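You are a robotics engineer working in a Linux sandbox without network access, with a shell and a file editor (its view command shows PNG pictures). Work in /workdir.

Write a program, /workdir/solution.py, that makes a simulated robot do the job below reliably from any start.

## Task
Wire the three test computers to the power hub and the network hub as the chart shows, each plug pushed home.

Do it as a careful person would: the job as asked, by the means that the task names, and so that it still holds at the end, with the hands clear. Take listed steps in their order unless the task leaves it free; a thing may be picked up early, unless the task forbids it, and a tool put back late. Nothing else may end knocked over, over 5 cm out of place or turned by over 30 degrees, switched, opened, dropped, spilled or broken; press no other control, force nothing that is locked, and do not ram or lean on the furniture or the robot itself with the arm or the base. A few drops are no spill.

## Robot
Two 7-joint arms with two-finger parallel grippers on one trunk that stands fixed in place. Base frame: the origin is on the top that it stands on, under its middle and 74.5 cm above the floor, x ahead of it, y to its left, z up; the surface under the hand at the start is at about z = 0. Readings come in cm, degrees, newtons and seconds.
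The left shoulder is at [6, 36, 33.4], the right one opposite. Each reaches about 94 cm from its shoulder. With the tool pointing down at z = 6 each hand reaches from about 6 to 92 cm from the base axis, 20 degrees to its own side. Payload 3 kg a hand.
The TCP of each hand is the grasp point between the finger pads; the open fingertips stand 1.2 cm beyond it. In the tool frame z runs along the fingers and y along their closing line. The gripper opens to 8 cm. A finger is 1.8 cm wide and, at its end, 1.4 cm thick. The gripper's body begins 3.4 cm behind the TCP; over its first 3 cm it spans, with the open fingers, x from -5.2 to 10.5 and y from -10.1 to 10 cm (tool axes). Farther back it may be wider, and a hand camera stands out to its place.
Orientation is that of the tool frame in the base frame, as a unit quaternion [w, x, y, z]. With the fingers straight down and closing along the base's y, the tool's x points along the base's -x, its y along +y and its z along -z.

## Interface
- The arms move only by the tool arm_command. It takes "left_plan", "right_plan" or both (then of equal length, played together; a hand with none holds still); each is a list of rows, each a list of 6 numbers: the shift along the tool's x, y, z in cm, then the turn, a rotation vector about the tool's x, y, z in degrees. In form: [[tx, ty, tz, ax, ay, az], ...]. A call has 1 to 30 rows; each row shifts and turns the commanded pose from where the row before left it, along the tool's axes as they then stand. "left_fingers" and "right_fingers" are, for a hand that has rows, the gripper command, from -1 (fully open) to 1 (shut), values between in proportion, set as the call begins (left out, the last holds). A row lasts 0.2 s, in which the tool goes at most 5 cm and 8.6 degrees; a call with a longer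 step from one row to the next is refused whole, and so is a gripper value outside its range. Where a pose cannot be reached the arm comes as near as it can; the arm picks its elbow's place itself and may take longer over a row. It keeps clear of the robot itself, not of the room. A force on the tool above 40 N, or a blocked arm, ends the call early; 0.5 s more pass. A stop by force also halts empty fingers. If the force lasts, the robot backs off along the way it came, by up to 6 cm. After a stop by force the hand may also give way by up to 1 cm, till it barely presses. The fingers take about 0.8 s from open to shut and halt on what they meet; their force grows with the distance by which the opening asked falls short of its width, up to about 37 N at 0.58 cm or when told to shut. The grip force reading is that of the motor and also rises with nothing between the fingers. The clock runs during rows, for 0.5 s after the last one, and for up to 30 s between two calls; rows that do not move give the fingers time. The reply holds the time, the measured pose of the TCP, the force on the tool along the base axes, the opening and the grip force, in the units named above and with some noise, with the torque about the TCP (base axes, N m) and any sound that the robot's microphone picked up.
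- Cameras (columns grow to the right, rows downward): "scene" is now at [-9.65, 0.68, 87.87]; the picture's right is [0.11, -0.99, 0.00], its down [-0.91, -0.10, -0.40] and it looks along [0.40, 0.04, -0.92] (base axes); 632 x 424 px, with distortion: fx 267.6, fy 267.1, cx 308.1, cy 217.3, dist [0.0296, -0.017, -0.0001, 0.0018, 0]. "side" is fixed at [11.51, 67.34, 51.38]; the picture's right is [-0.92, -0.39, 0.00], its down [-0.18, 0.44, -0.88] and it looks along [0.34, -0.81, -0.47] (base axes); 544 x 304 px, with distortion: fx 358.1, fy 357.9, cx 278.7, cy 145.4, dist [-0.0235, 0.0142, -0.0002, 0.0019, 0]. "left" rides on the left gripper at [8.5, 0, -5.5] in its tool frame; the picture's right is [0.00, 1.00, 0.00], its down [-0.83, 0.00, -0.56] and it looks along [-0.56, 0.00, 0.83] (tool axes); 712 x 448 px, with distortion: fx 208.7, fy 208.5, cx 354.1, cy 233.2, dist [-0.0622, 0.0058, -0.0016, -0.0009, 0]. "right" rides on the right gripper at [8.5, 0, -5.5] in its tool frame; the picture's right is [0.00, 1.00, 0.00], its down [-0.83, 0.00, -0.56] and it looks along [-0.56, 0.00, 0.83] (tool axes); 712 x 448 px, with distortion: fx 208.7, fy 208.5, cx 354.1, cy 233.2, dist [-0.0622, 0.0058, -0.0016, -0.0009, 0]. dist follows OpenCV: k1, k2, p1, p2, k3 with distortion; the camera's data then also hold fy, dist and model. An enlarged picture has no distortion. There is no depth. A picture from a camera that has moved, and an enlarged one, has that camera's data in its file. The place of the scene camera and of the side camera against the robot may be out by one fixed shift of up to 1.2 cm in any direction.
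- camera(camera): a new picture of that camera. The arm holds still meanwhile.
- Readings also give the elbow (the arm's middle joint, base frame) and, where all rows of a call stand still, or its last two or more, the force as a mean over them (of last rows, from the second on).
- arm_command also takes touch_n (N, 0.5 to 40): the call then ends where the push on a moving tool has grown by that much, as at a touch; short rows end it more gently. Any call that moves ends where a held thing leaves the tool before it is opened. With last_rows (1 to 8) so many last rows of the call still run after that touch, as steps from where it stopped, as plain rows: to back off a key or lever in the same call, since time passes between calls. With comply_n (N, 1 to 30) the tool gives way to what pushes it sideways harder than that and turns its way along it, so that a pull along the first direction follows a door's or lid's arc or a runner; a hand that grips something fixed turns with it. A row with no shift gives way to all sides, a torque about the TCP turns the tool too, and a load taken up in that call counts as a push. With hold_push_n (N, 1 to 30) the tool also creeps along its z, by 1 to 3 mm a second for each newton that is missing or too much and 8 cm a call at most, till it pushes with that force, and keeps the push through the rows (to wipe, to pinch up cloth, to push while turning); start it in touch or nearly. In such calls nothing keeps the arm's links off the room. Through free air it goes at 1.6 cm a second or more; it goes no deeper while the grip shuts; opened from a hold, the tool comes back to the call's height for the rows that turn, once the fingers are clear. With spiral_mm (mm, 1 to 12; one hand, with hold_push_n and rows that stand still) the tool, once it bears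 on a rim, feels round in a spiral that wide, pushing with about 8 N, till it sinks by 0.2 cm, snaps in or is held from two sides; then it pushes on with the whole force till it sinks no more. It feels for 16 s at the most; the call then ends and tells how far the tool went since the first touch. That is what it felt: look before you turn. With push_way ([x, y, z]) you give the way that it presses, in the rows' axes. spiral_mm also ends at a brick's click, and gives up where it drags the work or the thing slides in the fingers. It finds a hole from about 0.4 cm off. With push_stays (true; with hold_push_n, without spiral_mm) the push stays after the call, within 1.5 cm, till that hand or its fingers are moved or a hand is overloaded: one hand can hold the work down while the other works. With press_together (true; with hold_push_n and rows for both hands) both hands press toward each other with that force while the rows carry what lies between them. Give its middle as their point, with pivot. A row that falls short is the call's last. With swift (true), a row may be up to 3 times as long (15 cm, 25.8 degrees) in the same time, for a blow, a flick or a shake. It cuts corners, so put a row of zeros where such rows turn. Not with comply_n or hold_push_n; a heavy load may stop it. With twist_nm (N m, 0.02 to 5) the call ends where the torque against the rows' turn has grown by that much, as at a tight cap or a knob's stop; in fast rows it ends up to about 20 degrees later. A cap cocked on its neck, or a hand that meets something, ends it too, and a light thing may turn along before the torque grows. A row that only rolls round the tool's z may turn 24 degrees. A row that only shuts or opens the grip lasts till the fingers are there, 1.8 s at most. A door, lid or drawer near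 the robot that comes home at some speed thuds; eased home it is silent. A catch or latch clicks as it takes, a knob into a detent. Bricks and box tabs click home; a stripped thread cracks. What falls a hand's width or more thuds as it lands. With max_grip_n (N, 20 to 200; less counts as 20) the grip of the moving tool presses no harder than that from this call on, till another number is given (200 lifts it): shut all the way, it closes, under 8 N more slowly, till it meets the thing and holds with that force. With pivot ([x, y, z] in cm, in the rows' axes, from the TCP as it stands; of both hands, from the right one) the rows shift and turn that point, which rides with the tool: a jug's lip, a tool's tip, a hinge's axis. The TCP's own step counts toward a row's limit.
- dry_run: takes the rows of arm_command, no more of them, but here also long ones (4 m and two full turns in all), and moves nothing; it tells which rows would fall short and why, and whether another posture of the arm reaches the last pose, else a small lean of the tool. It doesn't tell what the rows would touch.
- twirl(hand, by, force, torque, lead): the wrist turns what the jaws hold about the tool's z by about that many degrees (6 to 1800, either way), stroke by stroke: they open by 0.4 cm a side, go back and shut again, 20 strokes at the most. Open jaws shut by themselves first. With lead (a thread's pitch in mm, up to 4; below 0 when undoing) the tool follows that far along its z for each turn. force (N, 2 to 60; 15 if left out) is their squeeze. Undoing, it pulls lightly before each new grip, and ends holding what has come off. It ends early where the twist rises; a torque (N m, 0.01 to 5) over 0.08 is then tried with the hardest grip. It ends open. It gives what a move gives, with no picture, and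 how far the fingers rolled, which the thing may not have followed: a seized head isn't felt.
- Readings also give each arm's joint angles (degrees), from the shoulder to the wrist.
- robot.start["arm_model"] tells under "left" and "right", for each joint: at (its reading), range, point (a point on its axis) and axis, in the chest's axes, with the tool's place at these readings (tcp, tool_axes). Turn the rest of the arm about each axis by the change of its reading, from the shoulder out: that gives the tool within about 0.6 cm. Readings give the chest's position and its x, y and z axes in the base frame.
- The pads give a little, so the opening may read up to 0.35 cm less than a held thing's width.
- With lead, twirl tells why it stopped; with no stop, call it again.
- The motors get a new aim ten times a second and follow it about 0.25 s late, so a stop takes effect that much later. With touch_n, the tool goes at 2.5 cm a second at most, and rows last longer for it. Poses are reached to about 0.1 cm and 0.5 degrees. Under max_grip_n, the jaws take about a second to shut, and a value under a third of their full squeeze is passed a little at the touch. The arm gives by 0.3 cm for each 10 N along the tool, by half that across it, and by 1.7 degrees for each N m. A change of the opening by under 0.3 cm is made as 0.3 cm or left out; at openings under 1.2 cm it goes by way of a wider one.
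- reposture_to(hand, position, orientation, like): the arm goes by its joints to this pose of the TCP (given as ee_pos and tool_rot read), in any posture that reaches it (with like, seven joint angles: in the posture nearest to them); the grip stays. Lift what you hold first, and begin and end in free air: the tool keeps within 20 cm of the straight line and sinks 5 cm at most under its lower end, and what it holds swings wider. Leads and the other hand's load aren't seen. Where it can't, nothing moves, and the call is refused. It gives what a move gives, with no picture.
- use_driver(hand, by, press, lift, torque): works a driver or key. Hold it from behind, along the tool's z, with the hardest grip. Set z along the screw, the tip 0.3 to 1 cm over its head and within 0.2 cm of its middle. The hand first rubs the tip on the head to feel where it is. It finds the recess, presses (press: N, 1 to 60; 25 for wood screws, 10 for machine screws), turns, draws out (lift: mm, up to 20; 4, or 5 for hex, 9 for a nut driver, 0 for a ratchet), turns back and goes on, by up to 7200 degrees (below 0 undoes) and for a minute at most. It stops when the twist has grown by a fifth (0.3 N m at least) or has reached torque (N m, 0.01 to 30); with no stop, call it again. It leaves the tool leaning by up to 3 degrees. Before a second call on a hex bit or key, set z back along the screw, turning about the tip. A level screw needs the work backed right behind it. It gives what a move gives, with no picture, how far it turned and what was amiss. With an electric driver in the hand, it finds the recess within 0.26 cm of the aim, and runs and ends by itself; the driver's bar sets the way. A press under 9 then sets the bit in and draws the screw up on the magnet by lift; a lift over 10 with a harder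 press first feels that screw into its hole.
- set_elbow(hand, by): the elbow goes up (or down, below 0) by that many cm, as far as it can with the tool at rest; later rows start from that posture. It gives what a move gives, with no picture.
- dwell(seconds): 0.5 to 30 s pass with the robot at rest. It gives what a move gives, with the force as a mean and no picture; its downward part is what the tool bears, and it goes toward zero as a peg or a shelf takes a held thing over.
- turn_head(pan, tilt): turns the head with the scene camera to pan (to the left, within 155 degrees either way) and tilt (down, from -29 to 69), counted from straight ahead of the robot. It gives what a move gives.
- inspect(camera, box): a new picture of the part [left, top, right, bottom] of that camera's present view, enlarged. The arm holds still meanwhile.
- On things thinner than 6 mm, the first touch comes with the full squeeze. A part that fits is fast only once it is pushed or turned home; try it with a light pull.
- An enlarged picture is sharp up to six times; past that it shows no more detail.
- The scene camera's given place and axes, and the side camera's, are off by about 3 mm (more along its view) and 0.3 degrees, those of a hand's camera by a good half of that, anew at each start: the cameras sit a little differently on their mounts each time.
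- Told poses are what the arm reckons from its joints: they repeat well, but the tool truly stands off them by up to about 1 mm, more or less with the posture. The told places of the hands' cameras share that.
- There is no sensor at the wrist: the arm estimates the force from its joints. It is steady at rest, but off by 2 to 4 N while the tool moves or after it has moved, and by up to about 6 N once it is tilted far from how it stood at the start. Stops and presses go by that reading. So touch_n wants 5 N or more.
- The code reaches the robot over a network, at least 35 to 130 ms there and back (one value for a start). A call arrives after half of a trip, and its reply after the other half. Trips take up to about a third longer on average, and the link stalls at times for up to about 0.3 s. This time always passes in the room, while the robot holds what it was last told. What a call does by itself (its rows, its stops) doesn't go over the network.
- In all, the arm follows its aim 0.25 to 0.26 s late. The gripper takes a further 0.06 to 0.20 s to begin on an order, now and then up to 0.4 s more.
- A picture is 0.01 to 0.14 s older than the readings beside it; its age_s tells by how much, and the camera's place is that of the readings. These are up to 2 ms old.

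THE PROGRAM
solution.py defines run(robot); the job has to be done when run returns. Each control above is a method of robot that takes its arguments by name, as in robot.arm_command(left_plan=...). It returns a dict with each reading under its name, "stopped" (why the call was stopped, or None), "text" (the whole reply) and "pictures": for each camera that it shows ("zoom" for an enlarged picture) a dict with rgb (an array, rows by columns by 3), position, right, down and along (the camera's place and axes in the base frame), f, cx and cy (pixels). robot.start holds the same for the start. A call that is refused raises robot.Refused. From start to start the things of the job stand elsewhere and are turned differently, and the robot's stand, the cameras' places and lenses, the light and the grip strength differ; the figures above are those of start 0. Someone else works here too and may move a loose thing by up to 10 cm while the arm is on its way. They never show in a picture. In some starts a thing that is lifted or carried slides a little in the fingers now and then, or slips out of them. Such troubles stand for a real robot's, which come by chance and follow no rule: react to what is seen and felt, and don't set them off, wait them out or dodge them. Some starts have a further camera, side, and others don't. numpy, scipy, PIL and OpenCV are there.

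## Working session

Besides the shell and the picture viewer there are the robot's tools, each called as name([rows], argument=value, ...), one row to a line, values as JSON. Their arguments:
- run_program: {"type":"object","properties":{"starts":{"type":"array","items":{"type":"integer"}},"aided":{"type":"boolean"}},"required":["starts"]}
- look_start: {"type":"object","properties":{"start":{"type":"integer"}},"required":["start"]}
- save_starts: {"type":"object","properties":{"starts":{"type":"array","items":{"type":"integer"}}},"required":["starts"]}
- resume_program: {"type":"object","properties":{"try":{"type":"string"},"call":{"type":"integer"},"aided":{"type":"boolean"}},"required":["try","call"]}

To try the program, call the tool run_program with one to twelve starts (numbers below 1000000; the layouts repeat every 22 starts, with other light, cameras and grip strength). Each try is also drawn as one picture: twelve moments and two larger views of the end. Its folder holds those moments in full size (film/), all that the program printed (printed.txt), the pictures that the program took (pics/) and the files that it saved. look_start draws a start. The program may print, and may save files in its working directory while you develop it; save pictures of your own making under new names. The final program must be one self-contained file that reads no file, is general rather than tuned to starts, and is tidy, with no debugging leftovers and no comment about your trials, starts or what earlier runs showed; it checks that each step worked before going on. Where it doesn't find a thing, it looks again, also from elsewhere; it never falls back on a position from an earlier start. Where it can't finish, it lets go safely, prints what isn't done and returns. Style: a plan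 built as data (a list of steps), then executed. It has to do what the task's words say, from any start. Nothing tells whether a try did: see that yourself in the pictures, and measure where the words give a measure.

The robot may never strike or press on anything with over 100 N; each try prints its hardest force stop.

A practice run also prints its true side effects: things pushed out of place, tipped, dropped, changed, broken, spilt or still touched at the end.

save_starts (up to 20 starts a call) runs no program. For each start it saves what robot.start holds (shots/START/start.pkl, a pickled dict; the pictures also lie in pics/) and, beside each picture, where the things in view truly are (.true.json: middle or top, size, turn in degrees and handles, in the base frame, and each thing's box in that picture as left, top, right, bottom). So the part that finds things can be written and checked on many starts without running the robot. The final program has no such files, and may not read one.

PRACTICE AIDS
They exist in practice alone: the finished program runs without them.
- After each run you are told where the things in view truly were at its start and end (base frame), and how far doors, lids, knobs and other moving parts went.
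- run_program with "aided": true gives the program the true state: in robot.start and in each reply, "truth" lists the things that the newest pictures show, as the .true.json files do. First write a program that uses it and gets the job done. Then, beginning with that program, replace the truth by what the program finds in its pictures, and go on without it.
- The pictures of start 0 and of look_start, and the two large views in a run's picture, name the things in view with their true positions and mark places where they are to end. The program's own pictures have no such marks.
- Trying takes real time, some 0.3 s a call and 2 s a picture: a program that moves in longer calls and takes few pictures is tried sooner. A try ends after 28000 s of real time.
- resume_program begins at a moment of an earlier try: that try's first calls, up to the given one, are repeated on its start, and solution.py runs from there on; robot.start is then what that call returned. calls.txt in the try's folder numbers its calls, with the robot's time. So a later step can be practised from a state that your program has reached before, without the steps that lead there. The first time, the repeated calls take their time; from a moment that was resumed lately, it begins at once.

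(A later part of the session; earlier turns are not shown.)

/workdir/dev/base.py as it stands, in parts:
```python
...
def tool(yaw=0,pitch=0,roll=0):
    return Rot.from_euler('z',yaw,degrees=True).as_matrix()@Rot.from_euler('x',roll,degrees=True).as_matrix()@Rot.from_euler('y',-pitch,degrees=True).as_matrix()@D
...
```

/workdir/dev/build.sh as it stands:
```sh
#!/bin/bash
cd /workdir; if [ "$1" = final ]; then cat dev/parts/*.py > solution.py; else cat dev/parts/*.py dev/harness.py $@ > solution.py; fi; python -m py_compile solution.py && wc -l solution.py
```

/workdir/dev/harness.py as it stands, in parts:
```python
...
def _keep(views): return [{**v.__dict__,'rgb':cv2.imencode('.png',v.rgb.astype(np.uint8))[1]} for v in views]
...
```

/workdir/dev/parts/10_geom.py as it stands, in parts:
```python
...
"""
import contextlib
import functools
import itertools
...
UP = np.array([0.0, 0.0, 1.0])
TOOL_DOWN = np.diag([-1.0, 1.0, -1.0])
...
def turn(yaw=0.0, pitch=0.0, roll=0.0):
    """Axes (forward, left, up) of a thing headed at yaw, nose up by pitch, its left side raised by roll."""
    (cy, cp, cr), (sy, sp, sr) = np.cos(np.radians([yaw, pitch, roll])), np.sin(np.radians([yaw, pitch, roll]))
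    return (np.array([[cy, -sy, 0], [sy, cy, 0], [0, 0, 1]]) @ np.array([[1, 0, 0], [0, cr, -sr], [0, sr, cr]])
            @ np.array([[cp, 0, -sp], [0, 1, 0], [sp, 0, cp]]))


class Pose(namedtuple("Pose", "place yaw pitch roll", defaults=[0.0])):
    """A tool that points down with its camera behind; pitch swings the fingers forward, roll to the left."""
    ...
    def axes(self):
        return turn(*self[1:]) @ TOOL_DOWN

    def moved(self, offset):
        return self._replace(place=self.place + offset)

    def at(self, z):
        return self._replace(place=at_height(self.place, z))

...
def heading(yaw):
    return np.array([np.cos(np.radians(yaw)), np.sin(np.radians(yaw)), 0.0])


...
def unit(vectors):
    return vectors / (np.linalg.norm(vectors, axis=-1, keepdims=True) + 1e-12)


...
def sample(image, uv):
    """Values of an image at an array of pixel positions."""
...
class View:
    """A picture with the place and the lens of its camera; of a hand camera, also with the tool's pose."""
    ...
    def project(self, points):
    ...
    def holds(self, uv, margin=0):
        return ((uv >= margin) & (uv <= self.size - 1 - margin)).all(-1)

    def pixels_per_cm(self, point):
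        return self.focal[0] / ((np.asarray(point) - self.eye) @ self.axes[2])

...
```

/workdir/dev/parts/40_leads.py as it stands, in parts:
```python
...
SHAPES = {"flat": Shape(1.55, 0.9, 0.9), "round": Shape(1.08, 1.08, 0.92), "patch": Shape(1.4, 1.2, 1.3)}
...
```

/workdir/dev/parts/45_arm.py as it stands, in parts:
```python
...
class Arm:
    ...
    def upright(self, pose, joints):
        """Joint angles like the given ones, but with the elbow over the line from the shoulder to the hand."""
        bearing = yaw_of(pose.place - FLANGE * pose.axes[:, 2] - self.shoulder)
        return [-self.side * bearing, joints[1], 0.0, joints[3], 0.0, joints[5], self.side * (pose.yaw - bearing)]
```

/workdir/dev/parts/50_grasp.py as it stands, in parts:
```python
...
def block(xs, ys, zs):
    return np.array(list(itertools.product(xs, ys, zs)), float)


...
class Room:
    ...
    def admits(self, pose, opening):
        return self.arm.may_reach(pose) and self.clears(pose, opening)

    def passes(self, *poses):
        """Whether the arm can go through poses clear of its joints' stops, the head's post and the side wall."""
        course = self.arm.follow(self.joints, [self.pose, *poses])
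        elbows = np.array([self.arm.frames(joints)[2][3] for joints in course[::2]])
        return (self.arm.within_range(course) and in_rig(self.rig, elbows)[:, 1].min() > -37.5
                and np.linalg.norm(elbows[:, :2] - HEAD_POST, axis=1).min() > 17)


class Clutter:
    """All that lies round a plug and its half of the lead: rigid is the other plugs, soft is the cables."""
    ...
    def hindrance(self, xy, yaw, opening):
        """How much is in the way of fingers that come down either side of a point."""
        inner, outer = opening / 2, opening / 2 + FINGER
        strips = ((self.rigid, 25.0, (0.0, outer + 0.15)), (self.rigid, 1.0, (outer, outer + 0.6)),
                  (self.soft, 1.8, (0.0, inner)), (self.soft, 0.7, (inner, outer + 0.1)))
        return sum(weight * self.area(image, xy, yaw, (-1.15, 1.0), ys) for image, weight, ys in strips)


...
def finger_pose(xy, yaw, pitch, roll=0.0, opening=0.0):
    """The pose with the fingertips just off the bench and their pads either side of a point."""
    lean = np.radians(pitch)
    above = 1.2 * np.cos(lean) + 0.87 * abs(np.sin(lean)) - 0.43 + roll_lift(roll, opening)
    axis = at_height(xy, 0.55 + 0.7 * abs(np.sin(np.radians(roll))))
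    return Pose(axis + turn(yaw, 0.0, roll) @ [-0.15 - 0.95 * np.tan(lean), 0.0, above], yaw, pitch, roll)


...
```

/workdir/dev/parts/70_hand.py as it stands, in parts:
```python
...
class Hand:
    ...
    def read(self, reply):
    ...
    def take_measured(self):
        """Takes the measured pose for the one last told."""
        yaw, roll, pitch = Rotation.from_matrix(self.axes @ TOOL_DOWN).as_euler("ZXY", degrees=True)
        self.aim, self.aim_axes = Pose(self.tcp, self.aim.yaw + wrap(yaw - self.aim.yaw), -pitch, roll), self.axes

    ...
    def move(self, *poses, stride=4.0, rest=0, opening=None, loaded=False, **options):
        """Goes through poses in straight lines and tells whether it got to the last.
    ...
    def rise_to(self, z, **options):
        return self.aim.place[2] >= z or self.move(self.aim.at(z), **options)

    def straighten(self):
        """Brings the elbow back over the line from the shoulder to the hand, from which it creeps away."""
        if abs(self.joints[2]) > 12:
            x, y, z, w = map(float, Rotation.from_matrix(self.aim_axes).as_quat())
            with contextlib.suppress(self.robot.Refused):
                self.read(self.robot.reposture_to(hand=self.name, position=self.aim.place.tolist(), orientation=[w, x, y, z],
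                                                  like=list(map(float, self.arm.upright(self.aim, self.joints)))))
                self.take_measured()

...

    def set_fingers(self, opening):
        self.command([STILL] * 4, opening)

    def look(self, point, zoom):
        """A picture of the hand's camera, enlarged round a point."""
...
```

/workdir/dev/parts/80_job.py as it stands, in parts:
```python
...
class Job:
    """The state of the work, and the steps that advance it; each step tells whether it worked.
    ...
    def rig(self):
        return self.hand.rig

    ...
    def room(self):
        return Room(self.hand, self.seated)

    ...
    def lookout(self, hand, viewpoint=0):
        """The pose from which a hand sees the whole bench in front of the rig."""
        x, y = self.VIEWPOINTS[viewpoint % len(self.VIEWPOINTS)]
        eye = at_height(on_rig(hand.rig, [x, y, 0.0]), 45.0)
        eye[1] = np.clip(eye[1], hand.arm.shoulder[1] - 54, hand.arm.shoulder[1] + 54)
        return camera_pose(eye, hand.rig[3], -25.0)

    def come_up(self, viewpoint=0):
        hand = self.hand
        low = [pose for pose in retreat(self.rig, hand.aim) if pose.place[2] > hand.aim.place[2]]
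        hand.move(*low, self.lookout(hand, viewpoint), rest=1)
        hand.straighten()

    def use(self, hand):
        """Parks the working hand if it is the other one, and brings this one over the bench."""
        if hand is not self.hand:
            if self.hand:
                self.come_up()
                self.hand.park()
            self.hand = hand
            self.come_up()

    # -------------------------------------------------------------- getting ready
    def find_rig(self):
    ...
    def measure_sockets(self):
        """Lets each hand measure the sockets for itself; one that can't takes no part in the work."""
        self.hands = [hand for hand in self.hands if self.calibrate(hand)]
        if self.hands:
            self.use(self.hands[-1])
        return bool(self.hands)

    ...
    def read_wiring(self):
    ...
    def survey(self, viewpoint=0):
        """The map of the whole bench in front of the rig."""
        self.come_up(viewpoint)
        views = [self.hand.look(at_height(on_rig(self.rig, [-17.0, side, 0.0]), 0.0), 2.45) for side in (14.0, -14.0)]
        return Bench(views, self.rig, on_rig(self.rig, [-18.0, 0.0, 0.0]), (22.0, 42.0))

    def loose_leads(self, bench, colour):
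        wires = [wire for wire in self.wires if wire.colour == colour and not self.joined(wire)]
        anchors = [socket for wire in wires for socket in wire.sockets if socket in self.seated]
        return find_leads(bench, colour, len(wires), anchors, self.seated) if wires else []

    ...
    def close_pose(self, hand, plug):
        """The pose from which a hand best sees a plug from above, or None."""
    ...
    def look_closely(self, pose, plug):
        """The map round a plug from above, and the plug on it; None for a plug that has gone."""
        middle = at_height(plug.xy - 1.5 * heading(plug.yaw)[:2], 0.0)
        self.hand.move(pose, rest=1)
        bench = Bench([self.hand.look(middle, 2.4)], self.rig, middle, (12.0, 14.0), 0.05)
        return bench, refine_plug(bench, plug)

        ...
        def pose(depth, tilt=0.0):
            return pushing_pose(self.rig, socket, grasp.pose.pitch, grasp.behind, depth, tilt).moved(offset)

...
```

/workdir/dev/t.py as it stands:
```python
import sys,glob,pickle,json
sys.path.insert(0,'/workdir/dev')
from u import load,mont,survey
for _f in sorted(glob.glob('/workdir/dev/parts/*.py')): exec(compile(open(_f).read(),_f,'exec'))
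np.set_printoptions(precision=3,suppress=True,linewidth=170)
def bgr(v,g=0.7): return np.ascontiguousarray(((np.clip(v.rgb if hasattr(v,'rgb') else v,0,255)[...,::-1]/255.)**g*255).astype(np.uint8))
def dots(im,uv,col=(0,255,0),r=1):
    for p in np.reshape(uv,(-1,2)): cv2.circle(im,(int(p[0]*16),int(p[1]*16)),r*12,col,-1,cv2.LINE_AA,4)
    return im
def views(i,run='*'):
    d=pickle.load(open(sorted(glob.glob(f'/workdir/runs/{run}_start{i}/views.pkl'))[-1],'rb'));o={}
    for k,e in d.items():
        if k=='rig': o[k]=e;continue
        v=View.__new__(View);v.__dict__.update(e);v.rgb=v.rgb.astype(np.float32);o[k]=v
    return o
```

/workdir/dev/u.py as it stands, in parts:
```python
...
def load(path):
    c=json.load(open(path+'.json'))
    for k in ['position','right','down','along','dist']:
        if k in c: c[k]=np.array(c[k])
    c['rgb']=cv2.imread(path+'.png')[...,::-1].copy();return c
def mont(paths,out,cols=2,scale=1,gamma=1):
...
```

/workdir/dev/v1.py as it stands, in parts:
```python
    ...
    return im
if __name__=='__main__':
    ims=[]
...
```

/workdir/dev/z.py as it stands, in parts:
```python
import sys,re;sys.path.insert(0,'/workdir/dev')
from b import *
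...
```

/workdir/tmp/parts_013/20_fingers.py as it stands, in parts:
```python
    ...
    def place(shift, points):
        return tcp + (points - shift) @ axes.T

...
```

View /workdir/tmp/a.png

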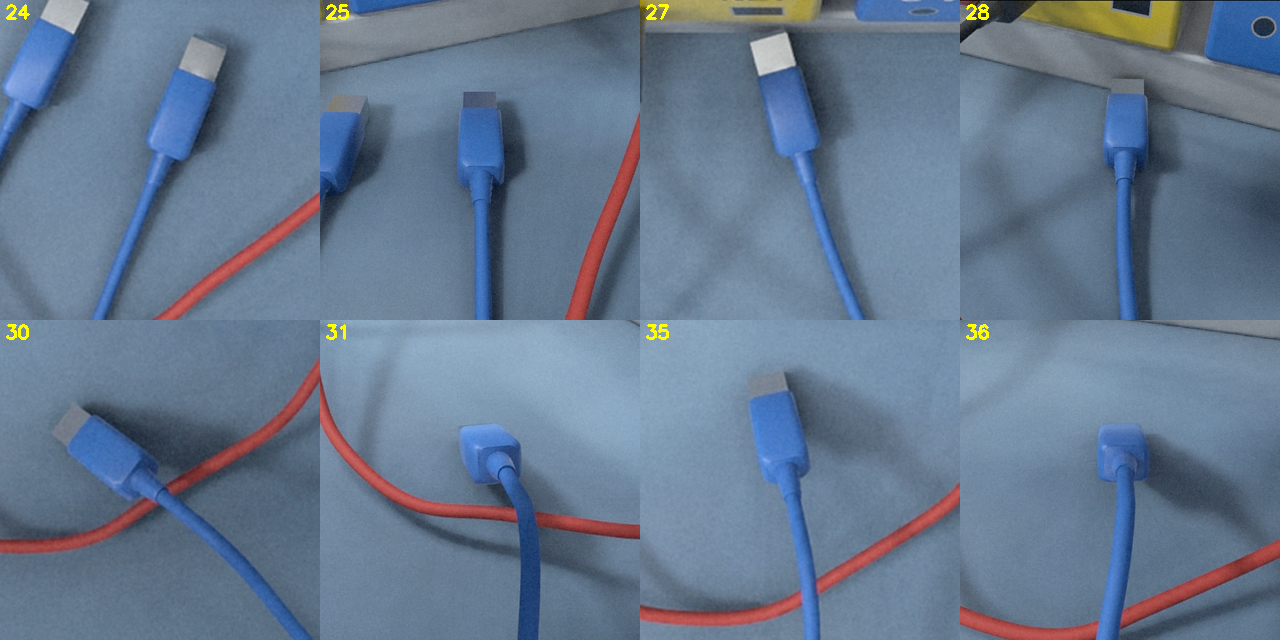

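```bash
cd /workdir && python - <<'E'
import re
p='dev/parts/70_hand.py';s=open(p).read()
old=s[s.index("    def straighten(self):"):s.index("    def set_fingers")]
new='''    def swing_to(self, pose):
        """Goes by the joints to a pose in free air, with the elbow over the line from the shoulder to the hand."""
        x, y, z, w = map(float, Rotation.from_matrix(pose.axes).as_quat())
        try:
            self.read(self.robot.reposture_to(hand=self.name, position=pose.place.tolist(), orientation=[w, x, y, z],
                                              like=list(map(float, self.arm.upright(pose, self.joints)))))
        except self.robot.Refused:
            return self.move(pose)
        self.aim = pose
        self.take_measured()
        return not self.stopped

    def park(self):
        """Goes up out of the other arm's way."""
        self.swing_to(Pose(self.arm.shoulder + [40.0, 0.0, 40.0], 0.0, 30.0))

'''
s=s.replace(old,new);open(p,'w').write(s)
p='dev/parts/80_job.py';s=open(p).read()
s=s.replace('''        hand.move(*low, self.lookout(hand, viewpoint), rest=1)
        hand.straighten()
''','''        hand.move(*low, self.lookout(hand, viewpoint), rest=2)
        if abs(hand.joints[2]) > 12:
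            hand.swing_to(self.lookout(hand, viewpoint))
''')
s=s.replace('''            self.hand = hand
            self.come_up()
''','''            self.hand = hand
            hand.swing_to(self.lookout(hand))
''')
open(p,'w').write(s)
p='dev/parts/10_geom.py';s=open(p).read()
s=s.replace("import contextlib\n","");open(p,'w').write(s)
E
cat > dev/exp6.py <<'E'
def _run(robot):
    job=Job(robot);job.find_rig();job.measure_sockets();job.read_wiring()
    rng=np.random.default_rng(int(abs(job.rig[0])*1000));data=[]
    bench=job.survey();hand=job.hand
    leads=[l for c in bench.maps for l in job.loose_leads(bench,c)]
    for plug in [p for l in leads for p in l]:
        job.come_up();pose=job.close_pose(hand,plug)
        if not pose: continue
        close,p=job.look_closely(pose,plug)
        if not p: continue
        sh=SHAPES[p.kind];op=sh.width+0.85
        for pitch in rng.permutation([-28,-15,-4,4,12,20,28])[:3]:
            behind=rng.choice([-0.4,0,0.7]);lift=rng.choice([0,0,0.3])
            g=finger_pose(p.xy-behind*heading(p.yaw)[:2],p.yaw,pitch).moved(lift*UP)
            if not(job.room.admits(g,op) and job.room.passes(g.at(8),g)) or Clutter(close,p).hindrance(p.xy,p.yaw,op)>1: continue
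            hand.move(g.at(8),opening=op,rest=1);hand.move(g.moved(3*UP));hand.move(g,stride=0.3,touch_n=9.);hand.set_fingers(0.)
            views=[];truths=[]
            for off in ([0,0,5.5],[1.0,0.7,4.3]):
                hand.move(g.moved(np.array(off)),stride=1.5,rest=2)
                views.append(hand.look(hand.tcp+hand.axes@[0,0,0.6],5.0));truths.append(_S['truth'])
            data.append(dict(views=_keep(views),truth=truths,kind=p.kind,colour=p.colour,pitch=pitch,behind=behind,lift=lift,opening=hand.opening,tcp=hand.tcp,axes=hand.axes))
            pickle.dump(data,open('held.pkl','wb'))
            hand.move(g.moved(0.05*UP),stride=0.6,touch_n=9.);hand.set_fingers(op);hand.rise_to(8.)
    job.come_up();job.use(job.hands[0]);job.use(job.hands[1])
E
dev/build.sh dev/exp6.py
```

```text
1622 solution.py
```

run_program(starts=[6,2], aided=true)

```text
start 6: the program ran to its end; ended at 442 s after 301 calls; force stops 0; side effects: none; picture: runs/016_start6/film.png
truly, at the start (base frame, cm): power lead middle [27.8, 16.9, 0.3]; flat power plug middle [37.5, 19.8, 0.5], turned -86.0 degrees; round power plug middle [37.8, 15.2, 0.6], turned -86.0 degrees; power lead middle [25.6, 8.1, 0.3]; flat power plug middle [35.7, 8.5, 0.5], turned -101.0 degrees; round power plug middle [34.9, 4.0, 0.6], turned -101.0 degrees; power lead middle [27.0, -4.1, 0.4]; flat power plug middle [37.0, -0.7, 0.5], turned -80.0 degrees; round power plug middle [36.6, -5.5, 0.6], turned -83.0 degrees; red patch lead middle [25.8, -17.8, 0.3]; red patch plug middle [35.8, -20.4, 0.6], turned -118.0 degrees; red patch plug middle [33.7, -24.5, 0.6], turned -118.0 degrees; yellow patch lead middle [27.6, -38.2, 0.3]; yellow patch plug middle [35.9,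 -32.2, 0.6], turned -67.0 degrees; yellow patch plug middle [37.7, -36.4, 0.6], turned -67.0 degrees; blue patch lead middle [30.4, -8.1, 0.3]
truly, at the end (base frame, cm): power lead middle [28.0, 18.0, 0.3]; flat power plug middle [37.5, 19.8, 0.5], turned -92.0 degrees; round power plug middle [38.2, 15.4, 0.6], turned -93.0 degrees; power lead middle [25.6, 8.1, 0.3]; flat power plug middle [35.7, 8.5, 0.5], turned -103.0 degrees; round power plug middle [34.8, 3.9, 0.6], turned -104.0 degrees; power lead middle [27.2, -3.7, 0.4]; flat power plug middle [37.2, -0.7, 0.5], turned -86.0 degrees; round power plug middle [36.8, -5.5, 0.6], turned -86.0 degrees; red patch lead middle [26.4, -17.0, 0.3]; red patch plug middle [36.0, -20.5, 0.6], turned -119.0 degrees; red patch plug middle [33.7, -24.4, 0.6], turned -123.0 degrees; yellow patch lead middle [27.2, -37.1, 0.3]; yellow patch plug middle [36.0, -32.2, 0.6], turned -71.0 degrees; yellow patch plug middle [37.7, -36.4, 0.6], turned -73.0 degrees; blue patch lead middle [30.3, -8.6, 0.3]

start 2: the program ran to its end; ended at 450 s after 295 calls; force stops 0; side effects: none; picture: runs/016_start2/film.png
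truly, at the start (base frame, cm): power lead middle [23.8, 25.7, 0.3]; flat power plug middle [33.7, 24.2, 0.5], turned -112.0 degrees; round power plug middle [32.0, 19.9, 0.6], turned -112.0 degrees; power lead middle [24.3, 8.5, 0.3]; flat power plug middle [33.5, 12.6, 0.5], turned -79.0 degrees; round power plug middle [34.4, 8.1, 0.6], turned -79.0 degrees; power lead middle [21.6, -4.6, 0.3]; flat power plug middle [30.0, 1.0, 0.5], turned -69.0 degrees; round power plug middle [31.6, -3.3, 0.6], turned -70.0 degrees; red patch lead middle [25.2, -18.8, 0.3]; red patch plug middle [35.6, -18.3, 0.6], turned -101.0 degrees; red patch plug middle [34.7, -22.8, 0.6], turned -101.0 degrees; yellow patch lead middle [24.8, -32.7, 0.3]; yellow patch plug middle [35.1, -33.4, 0.6], turned -107.0 degrees; yellow patch plug middle [33.7, -37.8, 0.6], turned -107.0 degrees; blue patch lead middle [23.1, -12.4, 0.3]
truly, at the end (base frame, cm): power lead middle [23.6, 25.1, 0.3]; flat power plug middle [33.7, 24.2, 0.5], turned -110.0 degrees; round power plug middle [32.2, 19.8, 0.6], turned -109.0 degrees; power lead middle [24.3, 9.4, 0.3]; flat power plug middle [33.7, 12.5, 0.5], turned -82.0 degrees; round power plug middle [34.5, 8.0, 0.6], turned -84.0 degrees; power lead middle [22.0, -5.0, 0.3]; flat power plug middle [30.2, 0.9, 0.5], turned -68.0 degrees; round power plug middle [31.8, -3.2, 0.6], turned -70.0 degrees; red patch lead middle [25.2, -18.7, 0.3]; red patch plug middle [35.4, -18.3, 0.6], turned -99.0 degrees; red patch plug middle [34.8, -22.9, 0.6], turned -101.0 degrees; yellow patch lead middle [25.2, -31.7, 0.3]; yellow patch plug middle [35.1, -33.5, 0.6], turned -111.0 degrees; yellow patch plug middle [33.7, -37.8, 0.6], turned -111.0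 degrees; blue patch lead middle [23.3, -12.3, 0.3]
```

```bash
cd /workdir && cat runs/016*/log.txt | grep -E "stop|jump|elbow" | head -20; cat > dev/h.py <<'E'
import sys,glob;sys.path.insert(0,'/workdir/dev')
from v1 import *
def unkeep(e):
    v=View.__new__(View);v.__dict__.update(e);v.rgb=cv2.imdecode(e['rgb'],1).astype(np.float32);return v
def held(pat):
    D=[]
    for f in sorted(glob.glob(f'/workdir/runs/{pat}*/held.pkl')):
        for d in pickle.load(open(f,'rb')): d['views']=[unkeep(e) for e in d['views']];d['run']=f.split('/')[-2];D.append(d)
    return D
def tag(im,s):
    cv2.putText(im,str(s),(3,14),0,0.45,(0,255,255),1);return im
if __name__=='__main__':
    D=held(sys.argv[1]);print(len(D));ims=[]
    for i in map(int,sys.argv[2:]):
        d=D[i];v=d['views'][0];im=cv2.rotate(bgr(v),cv2.ROTATE_180)[:,356-130:356+130].copy()
        ims.append(tag(im,f"{i} {d['kind']} p{d['pitch']} b{d['behind']} l{d['lift']}"))
    mont(ims,'/workdir/tmp/a.png',6)
E
python dev/h.py 016 0 1 2 3 4 5 6 7 8 9 10 11 15 16 17 18 19 20
```

```text
      stop#72 touch [ 35.46 -18.28   1.83]
      stop#233 touch [32.74 19.59  1.84]
      stop#239 touch [32.89 19.58  2.09]
      stop#257 touch [34.08  7.89  1.55]
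      stop#149 touch [ 37.41 -13.62   1.96]
      stop#216 touch [38.47 15.46  2.65]
      stop#280 touch [35.83 -5.48  1.76]
41
```

View /workdir/tmp/a.png

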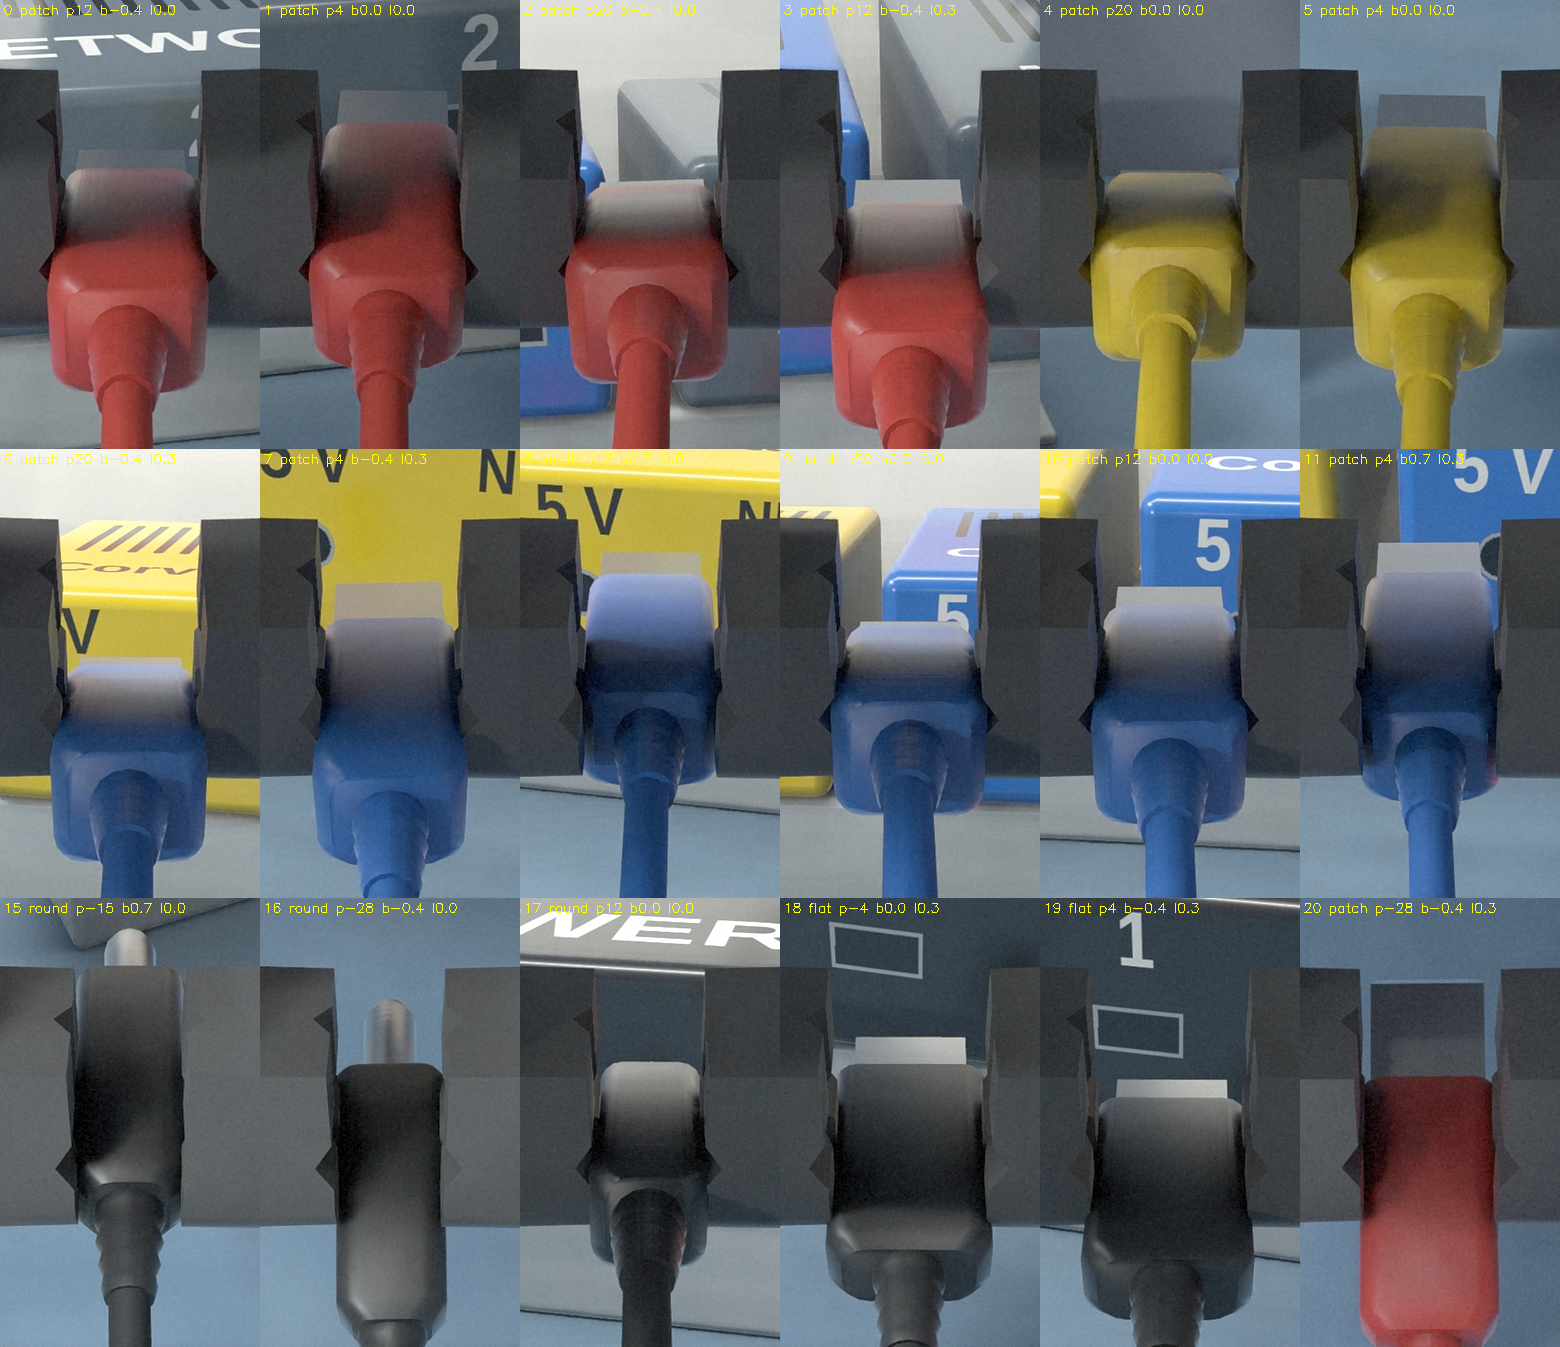

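```bash
cd /workdir && cat dev/v1.py | head -30; cat > dev/parts/55_grip.py <<'E'


# ------------------------------------------------------------------ how a plug sits in the fingers

Part = namedtuple("Part", "rear front half_width half_height corner")
PARTS = {"patch": (Part(-1.3, 1.3, 0.7, 0.6, 0.3), Part(1.3, 2.6, 0.585, 0.41, 0.02)),
         "flat": (Part(-1.3, 1.3, 0.775, 0.45, 0.3), Part(1.3, 2.2, 0.6, 0.225, 0.02)),
         "round": (Part(-1.3, 1.3, 0.54, 0.54, 0.2), Part(1.3, 2.22, 0.275, 0.275, 0.08))}


def skyline(part, round_it, eyes, ys, side):
    """The upper (side 1) or lower (-1) outline of a part of a plug at some places across it, as seen from each eye."""
    if round_it:
        half, corner = np.sqrt(part.half_height ** 2 - ys ** 2), part.corner + 0 * ys
    else:
        corner = np.sqrt(part.corner ** 2 - np.maximum(np.abs(ys) - part.half_width + part.corner, 0) ** 2)
        half = part.half_height - part.corner + corner
    end = np.where(side * (eyes[:, 2:] - side * half) > 0, part.front - part.corner, part.rear + part.corner)
    centres = np.stack(np.broadcast_arrays(end, ys, side * (half - corner)), -1)
    sight = unit((centres - eyes[:, None]) * [1, 0, 1])
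    return centres + side * corner[:, None] * np.cross(sight, [0.0, 1.0, 0.0])


def held_outline(kind, eyes):
    """Pairs of points along the outline of a plug seen from behind, in its own frame, and whether each pair shows."""
    body, tip = PARTS[kind]
    round_it, shares = kind == "round", np.linspace(-0.8, 0.8, 7)
    top = skyline(body, round_it, eyes, shares * body.half_width, 1)
    nose = skyline(tip, round_it, eyes, shares * tip.half_width, 1)
    heels = [skyline(body, round_it, eyes, side * np.linspace(0.62, 0.98, 4) * body.half_width, -1) for side in (-1, 1)]
    along = np.linspace(0.0, 1.0, 3)[:, None]
    flank = np.array([-1.3 + body.corner, body.half_width, 0.0]) + (
        along * [0.3, 0.0, 0.0] if round_it else (2 * along - 1) * [0.0, 0.0, body.half_height - body.corner])
    flanks = [np.broadcast_to(flank * [1, side, 1], (len(eyes), 3, 3)) for side in (-1, 1)]
    lines = [nose, top, *heels, *flanks]
    starts, ends = (np.concatenate([line[:, part] for line in lines], 1) for part in (slice(-1), slice(1, None)))
    shows = np.ones(starts.shape[:2], bool)
    rise = [unit(line[:, 3] - eyes)[:, 2] for line in (nose, top)]
    shows[:, :6] = (rise[0] > rise[1] + 0.006)[:, None]
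    return starts, ends, shows


def grip_match(view, kind, grips, blur):
    """How well the outline of a plug fits a picture of the hand for each of many grips."""
    image = cv2.GaussianBlur(np.sqrt(view.rgb), (0, 0), blur * view.pixels_per_cm(view.tcp))
    down, right = np.gradient(image * blur * view.pixels_per_cm(view.tcp), axis=(0, 1))
    slopes = np.dstack([(a * b).mean(-1) for a, b in ((right, right), (right, down), (down, down))]).astype(np.float32)
    axes = view.tool @ TOOL_DOWN @ Rotation.from_euler("y", grips[:, 2:], degrees=True).as_matrix()
    middles = view.tcp + axes[..., 0] * grips[:, :1] + axes[..., 2] * grips[:, 1:2]
    starts, ends, shows = held_outline(kind, np.einsum("ni,nij->nj", view.eye - middles, axes))
    a, b = (view.project(middles[:, None] + points @ axes.transpose(0, 2, 1)) for points in (starts, ends))
    x, y = np.moveaxis(unit(b - a), -1, 0)
    xx, xy, yy = np.moveaxis(sample(slopes, (a + b) / 2), -1, 0)
    across = np.sqrt(np.abs(y * y * xx - 2 * x * y * xy + x * x * yy))
    along = np.sqrt(np.abs(x * x * xx + 2 * x * y * xy + y * y * yy))
    step = np.maximum(across - along, 0) * view.holds(a)
    return np.where(shows, step / (step + 0.15), 0.3).mean(1)
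E
cat > dev/h2.py <<'E'
import sys;sys.path.insert(0,'/workdir/dev')
from h import *
import time
def nominal(d):
    p=finger_pose(np.zeros(2),0.,d['pitch']).place
    return np.array([d['behind']-p[0],SHAPES[d['kind']].height/2-p[2]-d['lift'],d['pitch']],float)
def draw(v,kind,g,im,col):
    axes=v.tool@TOOL_DOWN@turn(0,-g[2]);m=v.tcp+axes@[g[0],0,g[1]]
    s,e,sh=held_outline(kind,((v.eye-m)@axes)[None])
    for a,b,k in zip(v.project(m+s[0]@axes.T),v.project(m+e[0]@axes.T),sh[0]):
        if k: cv2.circle(im,tuple(np.round((a+b)*8).astype(int)),24,col,-1,cv2.LINE_AA,4)
def search(views,kind,g0):
    def score(G,blur): return sum(grip_match(v,kind,G,blur) for v in views)/len(views)
    def grid(g,far,across,pitches):
        B=block(far,across,pitches);e=np.radians(37-g[2]-B[:,2]);t=np.radians(B[:,2])
        x=g[0]*np.cos(t)-g[1]*np.sin(t);z=g[0]*np.sin(t)+g[1]*np.cos(t)
        return np.stack([x+B[:,0]*np.cos(e)+B[:,1]*np.sin(e),z-B[:,0]*np.sin(e)+B[:,1]*np.cos(e),g[2]+B[:,2]],1)
    G=grid(g0,np.arange(-0.9,0.91,0.3),np.arange(-1.5,1.5,0.04),np.arange(-24,45,1.2))
    g=G[np.argmax(score(G,0.03))]
    G=grid(g,np.arange(-0.48,0.49,0.06),np.arange(-0.08,0.081,0.01),np.arange(-4,4.1,0.33))
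    s=score(G,0.012);return G[np.argmax(s)],s.max()
if __name__=='__main__':
    D=held('016');ims=[]
    for i,d in enumerate(D):
        t=time.time();g0=nominal(d);g,s=search(d['views'][:1],d['kind'],g0);t=time.time()-t;g2,s2=search(d['views'][1:],d['kind'],g0)
        T=[t for t in d['truth'][0] if 'plug' in t['name'] and np.linalg.norm(np.array(t['centre'])-d['views'][0].tcp)<2]
        print(i,d['kind'],d['colour'],d['pitch'],np.round(g-g0,2),'%.2f'%s,np.round(g2-g0,2),'%.2f'%s2,T and T[0]['tilt'],'%.1f'%t)
        if str(i) in sys.argv[1:]:
            v=d['views'][0];im=bgr(v).copy();draw(v,d['kind'],g,im,(0,255,0))
            ims.append(tag(cv2.rotate(im,cv2.ROTATE_180)[:,356-130:356+130].copy(),i))
    mont(ims,'/workdir/tmp/a.png',6)
E
dev/build.sh; python dev/h2.py 1 4 7 15 16 17 18 19 20 10 11 12
```

```text
import sys,time;sys.path.insert(0,'dev')
from t import *
def show(b,plugs=(),paths=()):
    im=np.zeros((*b.seen.shape,3),np.float32)+40*b.seen[...,None]
    for c,col in (('black',(200,200,200)),('red',(0,0,215)),('yellow',(0,200,200)),('blue',(215,80,0))): im+=b.maps[c][...,None]*np.array(col)
    im=np.clip(im,0,255).astype(np.uint8)
    for p in paths: cv2.polylines(im,[(b.pixels(p)*16).astype(np.int32)],False,tuple(int(x) for x in np.random.randint(0,160,3)),1,cv2.LINE_AA,4)
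    for p in plugs:
        a,c=b.pixels(p.xy),b.pixels(p.xy+2.4*heading(p.yaw)[:2])
        cv2.arrowedLine(im,tuple(a.astype(int)),tuple(c.astype(int)),(0,255,0),1,cv2.LINE_AA)
        cv2.putText(im,'%.2f/%.1f'%(p.score,p.width),tuple((c+[-25,-4]).astype(int)),0,0.35,(255,0,255),1)
    return im
if __name__=='__main__':
    ims=[]
    for i in (1,3,5,9,12):
        o=views(i);rig=o['rig'];t=time.time()
        b=Bench([o['over19'],o['over-19']],rig,on_rig(rig,[-16,0,0]),(19,40));t1=time.time()
        P=[p for c in ('black',)+COLOURS for p in find_plugs(b,c,10 if c=='black' else 4)];t2=time.time()
        B=[p for p in P if p.colour=='black'];r=ridge_of(b,'black');paths=[]
        for p in B[:6]:
            _,arr=follow_cable(b,r,p,35,[q for q in B if q is not p])
            best=sorted(arr.items(),key=lambda e:e[1][0])[:2];paths.append(best[0][1][1])
            print(i,B.index(p),p.xy,[(B.index(g),round(c,1),len(pp)/2) for g,(c,pp) in best])
        print(round(t1-t,1),round(t2-t1,1),round(time.time()-t2,1))
        ims.append(show(b,P,paths))
    mont(ims,'tmp/a.png',2)
1655 solution.py
0 patch red 12 [-0.08 -0.09  5.09] 0.59 [-0.08 -0.08  1.16] 0.68 90 0.7
1 patch red 4 [ -0.36   0.3  -13.6 ] 0.54 [-0.79  0.44  5.96] 0.59 90 0.4
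2 patch red 20 [-0.18 -0.01  0.38] 0.61 [-0.12 -0.02  0.5 ] 0.61 90 0.4
3 patch red 12 [-0.16 -0.1   0.62] 0.70 [-0.3  -0.01  1.49] 0.72 90 0.4
4 patch yellow 20 [-0.11  0.01  0.83] 0.68 [-0.25  0.07 -1.33] 0.67 90 0.4
5 patch yellow 4 [ 0.01 -0.11  1.16] 0.63 [-0.08 -0.05  1.49] 0.59 90 0.4
6 patch blue 20 [ 0.01 -0.08  1.4 ] 0.73 [-0.07 -0.04  0.29] 0.73 [] 0.4
7 patch blue 4 [ 0.02 -0.02  1.82] 0.70 [-0.06  0.05  2.48] 0.67 [] 0.4
8 patch blue 12 [  0.12  -0.74 -21.97] 0.76 [ 0.6  -0.58 -5.5 ] 0.66 [] 0.4
9 patch blue 20 [ 0.08 -0.11 -0.61] 0.57 [-0.07 -0.05  0.29] 0.60 [] 0.4
10 patch blue 12 [-0.07 -0.14 -0.25] 0.71 [ 0.03 -0.19 -0.58] 0.69 [] 0.4
11 patch blue 4 [ 0.26 -0.34 -1.15] 0.64 [ 0.26 -0.34 -1.15] 0.65 [] 0.4
12 flat black -28 [ 0.42  0.09 10.97] 0.59 [ 0.41  0.14 11.63] 0.61 90 0.4
13 round black 4 [ 0.49 -0.62 -4.54] 0.68 [ 0.25 -0.36 -2.44] 0.67 90 0.4
14 round black -4 [  0.02  -0.75 -24.4 ] 0.60 [-0.22  0.22  2.9 ] 0.63 90 0.4
15 round black -15 [ 0.02 -0.21 -0.4 ] 0.63 [ 0.09 -0.44 -3.19] 0.65 90 0.5
16 round black -28 [ 0.33 -0.24 10.01] 0.58 [ 0.28 -0.23  8.12] 0.58 90 0.4
17 round black 12 [ 0.25 -0.34 -3.07] 0.49 [ 0.05 -0.22 -2.74] 0.51 90 0.4
18 flat black -4 [-0.31  0.2   3.32] 0.69 [-0.38  0.26 -2.14] 0.69 91 0.5
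19 flat black 4 [ -0.06  -0.33 -21.22] 0.74 [ -0.21   0.03 -15.22] 0.80 91 0.4
20 patch red -28 [ 0.25 -0.01 14.9 ] 0.73 [ 0.23 -0.01 14.57] 0.71 90 0.4
21 patch red 20 [ 0.51 -0.35 -0.91] 0.67 [ 0.39 -0.32 -0.91] 0.65 90 0.4
22 patch red -4 [ 0.33 -0.4   7.13] 0.58 [ 0.75 -0.21  4.22] 0.65 93 0.6
23 patch red 12 [-0.01 -0.06  4.76] 0.59 [-0.11  0.    5.42] 0.59 90 0.5
24 patch red 4 [ 0.    0.02 -4.  ] 0.60 [  0.28  -0.55 -15.01] 0.61 90 0.4
25 patch red -4 [ 0.25 -0.09 -7.15] 0.58 [ 0.34 -0.08  1.16] 0.60 90 0.4
26 patch yellow -4 [  0.07  -0.13 -12.04] 0.64 [  0.05  -0.4  -21.97] 0.59 90 0.5
27 patch yellow 20 [-0.31  0.19  1.16] 0.63 [ 0.81  0.96 -5.92] 0.67 91 0.7
28 patch blue 12 [ -0.13   0.1  -10.06] 0.73 [-0.14  0.1   1.4 ] 0.66 [] 0.4
29 patch blue 28 [  0.34  -0.47 -11.2 ] 0.66 [ 0.33 -0.23 -2.98] 0.59 [] 0.4
30 flat black -4 [-0.09 -0.14  1.16] 0.66 [-0.41  0.28 -0.94] 0.64 90 0.5
31 flat black -28 [ -0.62  -0.92 -16.39] 0.59 [ 0.59 -0.19 11.42] 0.67 90 0.6
32 round black -28 [ 0.53 -0.61  6.05] 0.58 [ 0.37 -0.32  7.37] 0.58 90 0.5
33 round black -4 [ 0.17 -0.48 -3.76] 0.61 [ 0.01 -0.24 -1.78] 0.65 91 0.4
34 round black -4 [-0.16 -0.81 -9.52] 0.53 [ 1.33  0.17 11.09] 0.51 108 0.4
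35 flat black -15 [ 0.14  0.11 11.42] 0.66 [-0.05 -0.16 15.23] 0.67 90 0.4
36 flat black 28 [ -0.39   1.41 -18.88] 0.72 [  1.26   0.3  -13.78] 0.78 90 0.4
37 flat black -15 [ 0.05 -0.11  2.81] 0.63 [ 0.02 -0.07  3.23] 0.64 99 0.4
38 flat black -4 [  0.1   -0.45 -13.27] 0.75 [ -0.35   0.41 -13.45] 0.71 90 0.4
39 round black 12 [ 0.   -0.4  -0.58] 0.58 [-0.06 -0.39 -0.7 ] 0.59 89 0.4
40 round black -4 [  0.16  -0.72 -10.27] 0.64 [ 0.15 -0.38  0.08] 0.59 88 0.4
```

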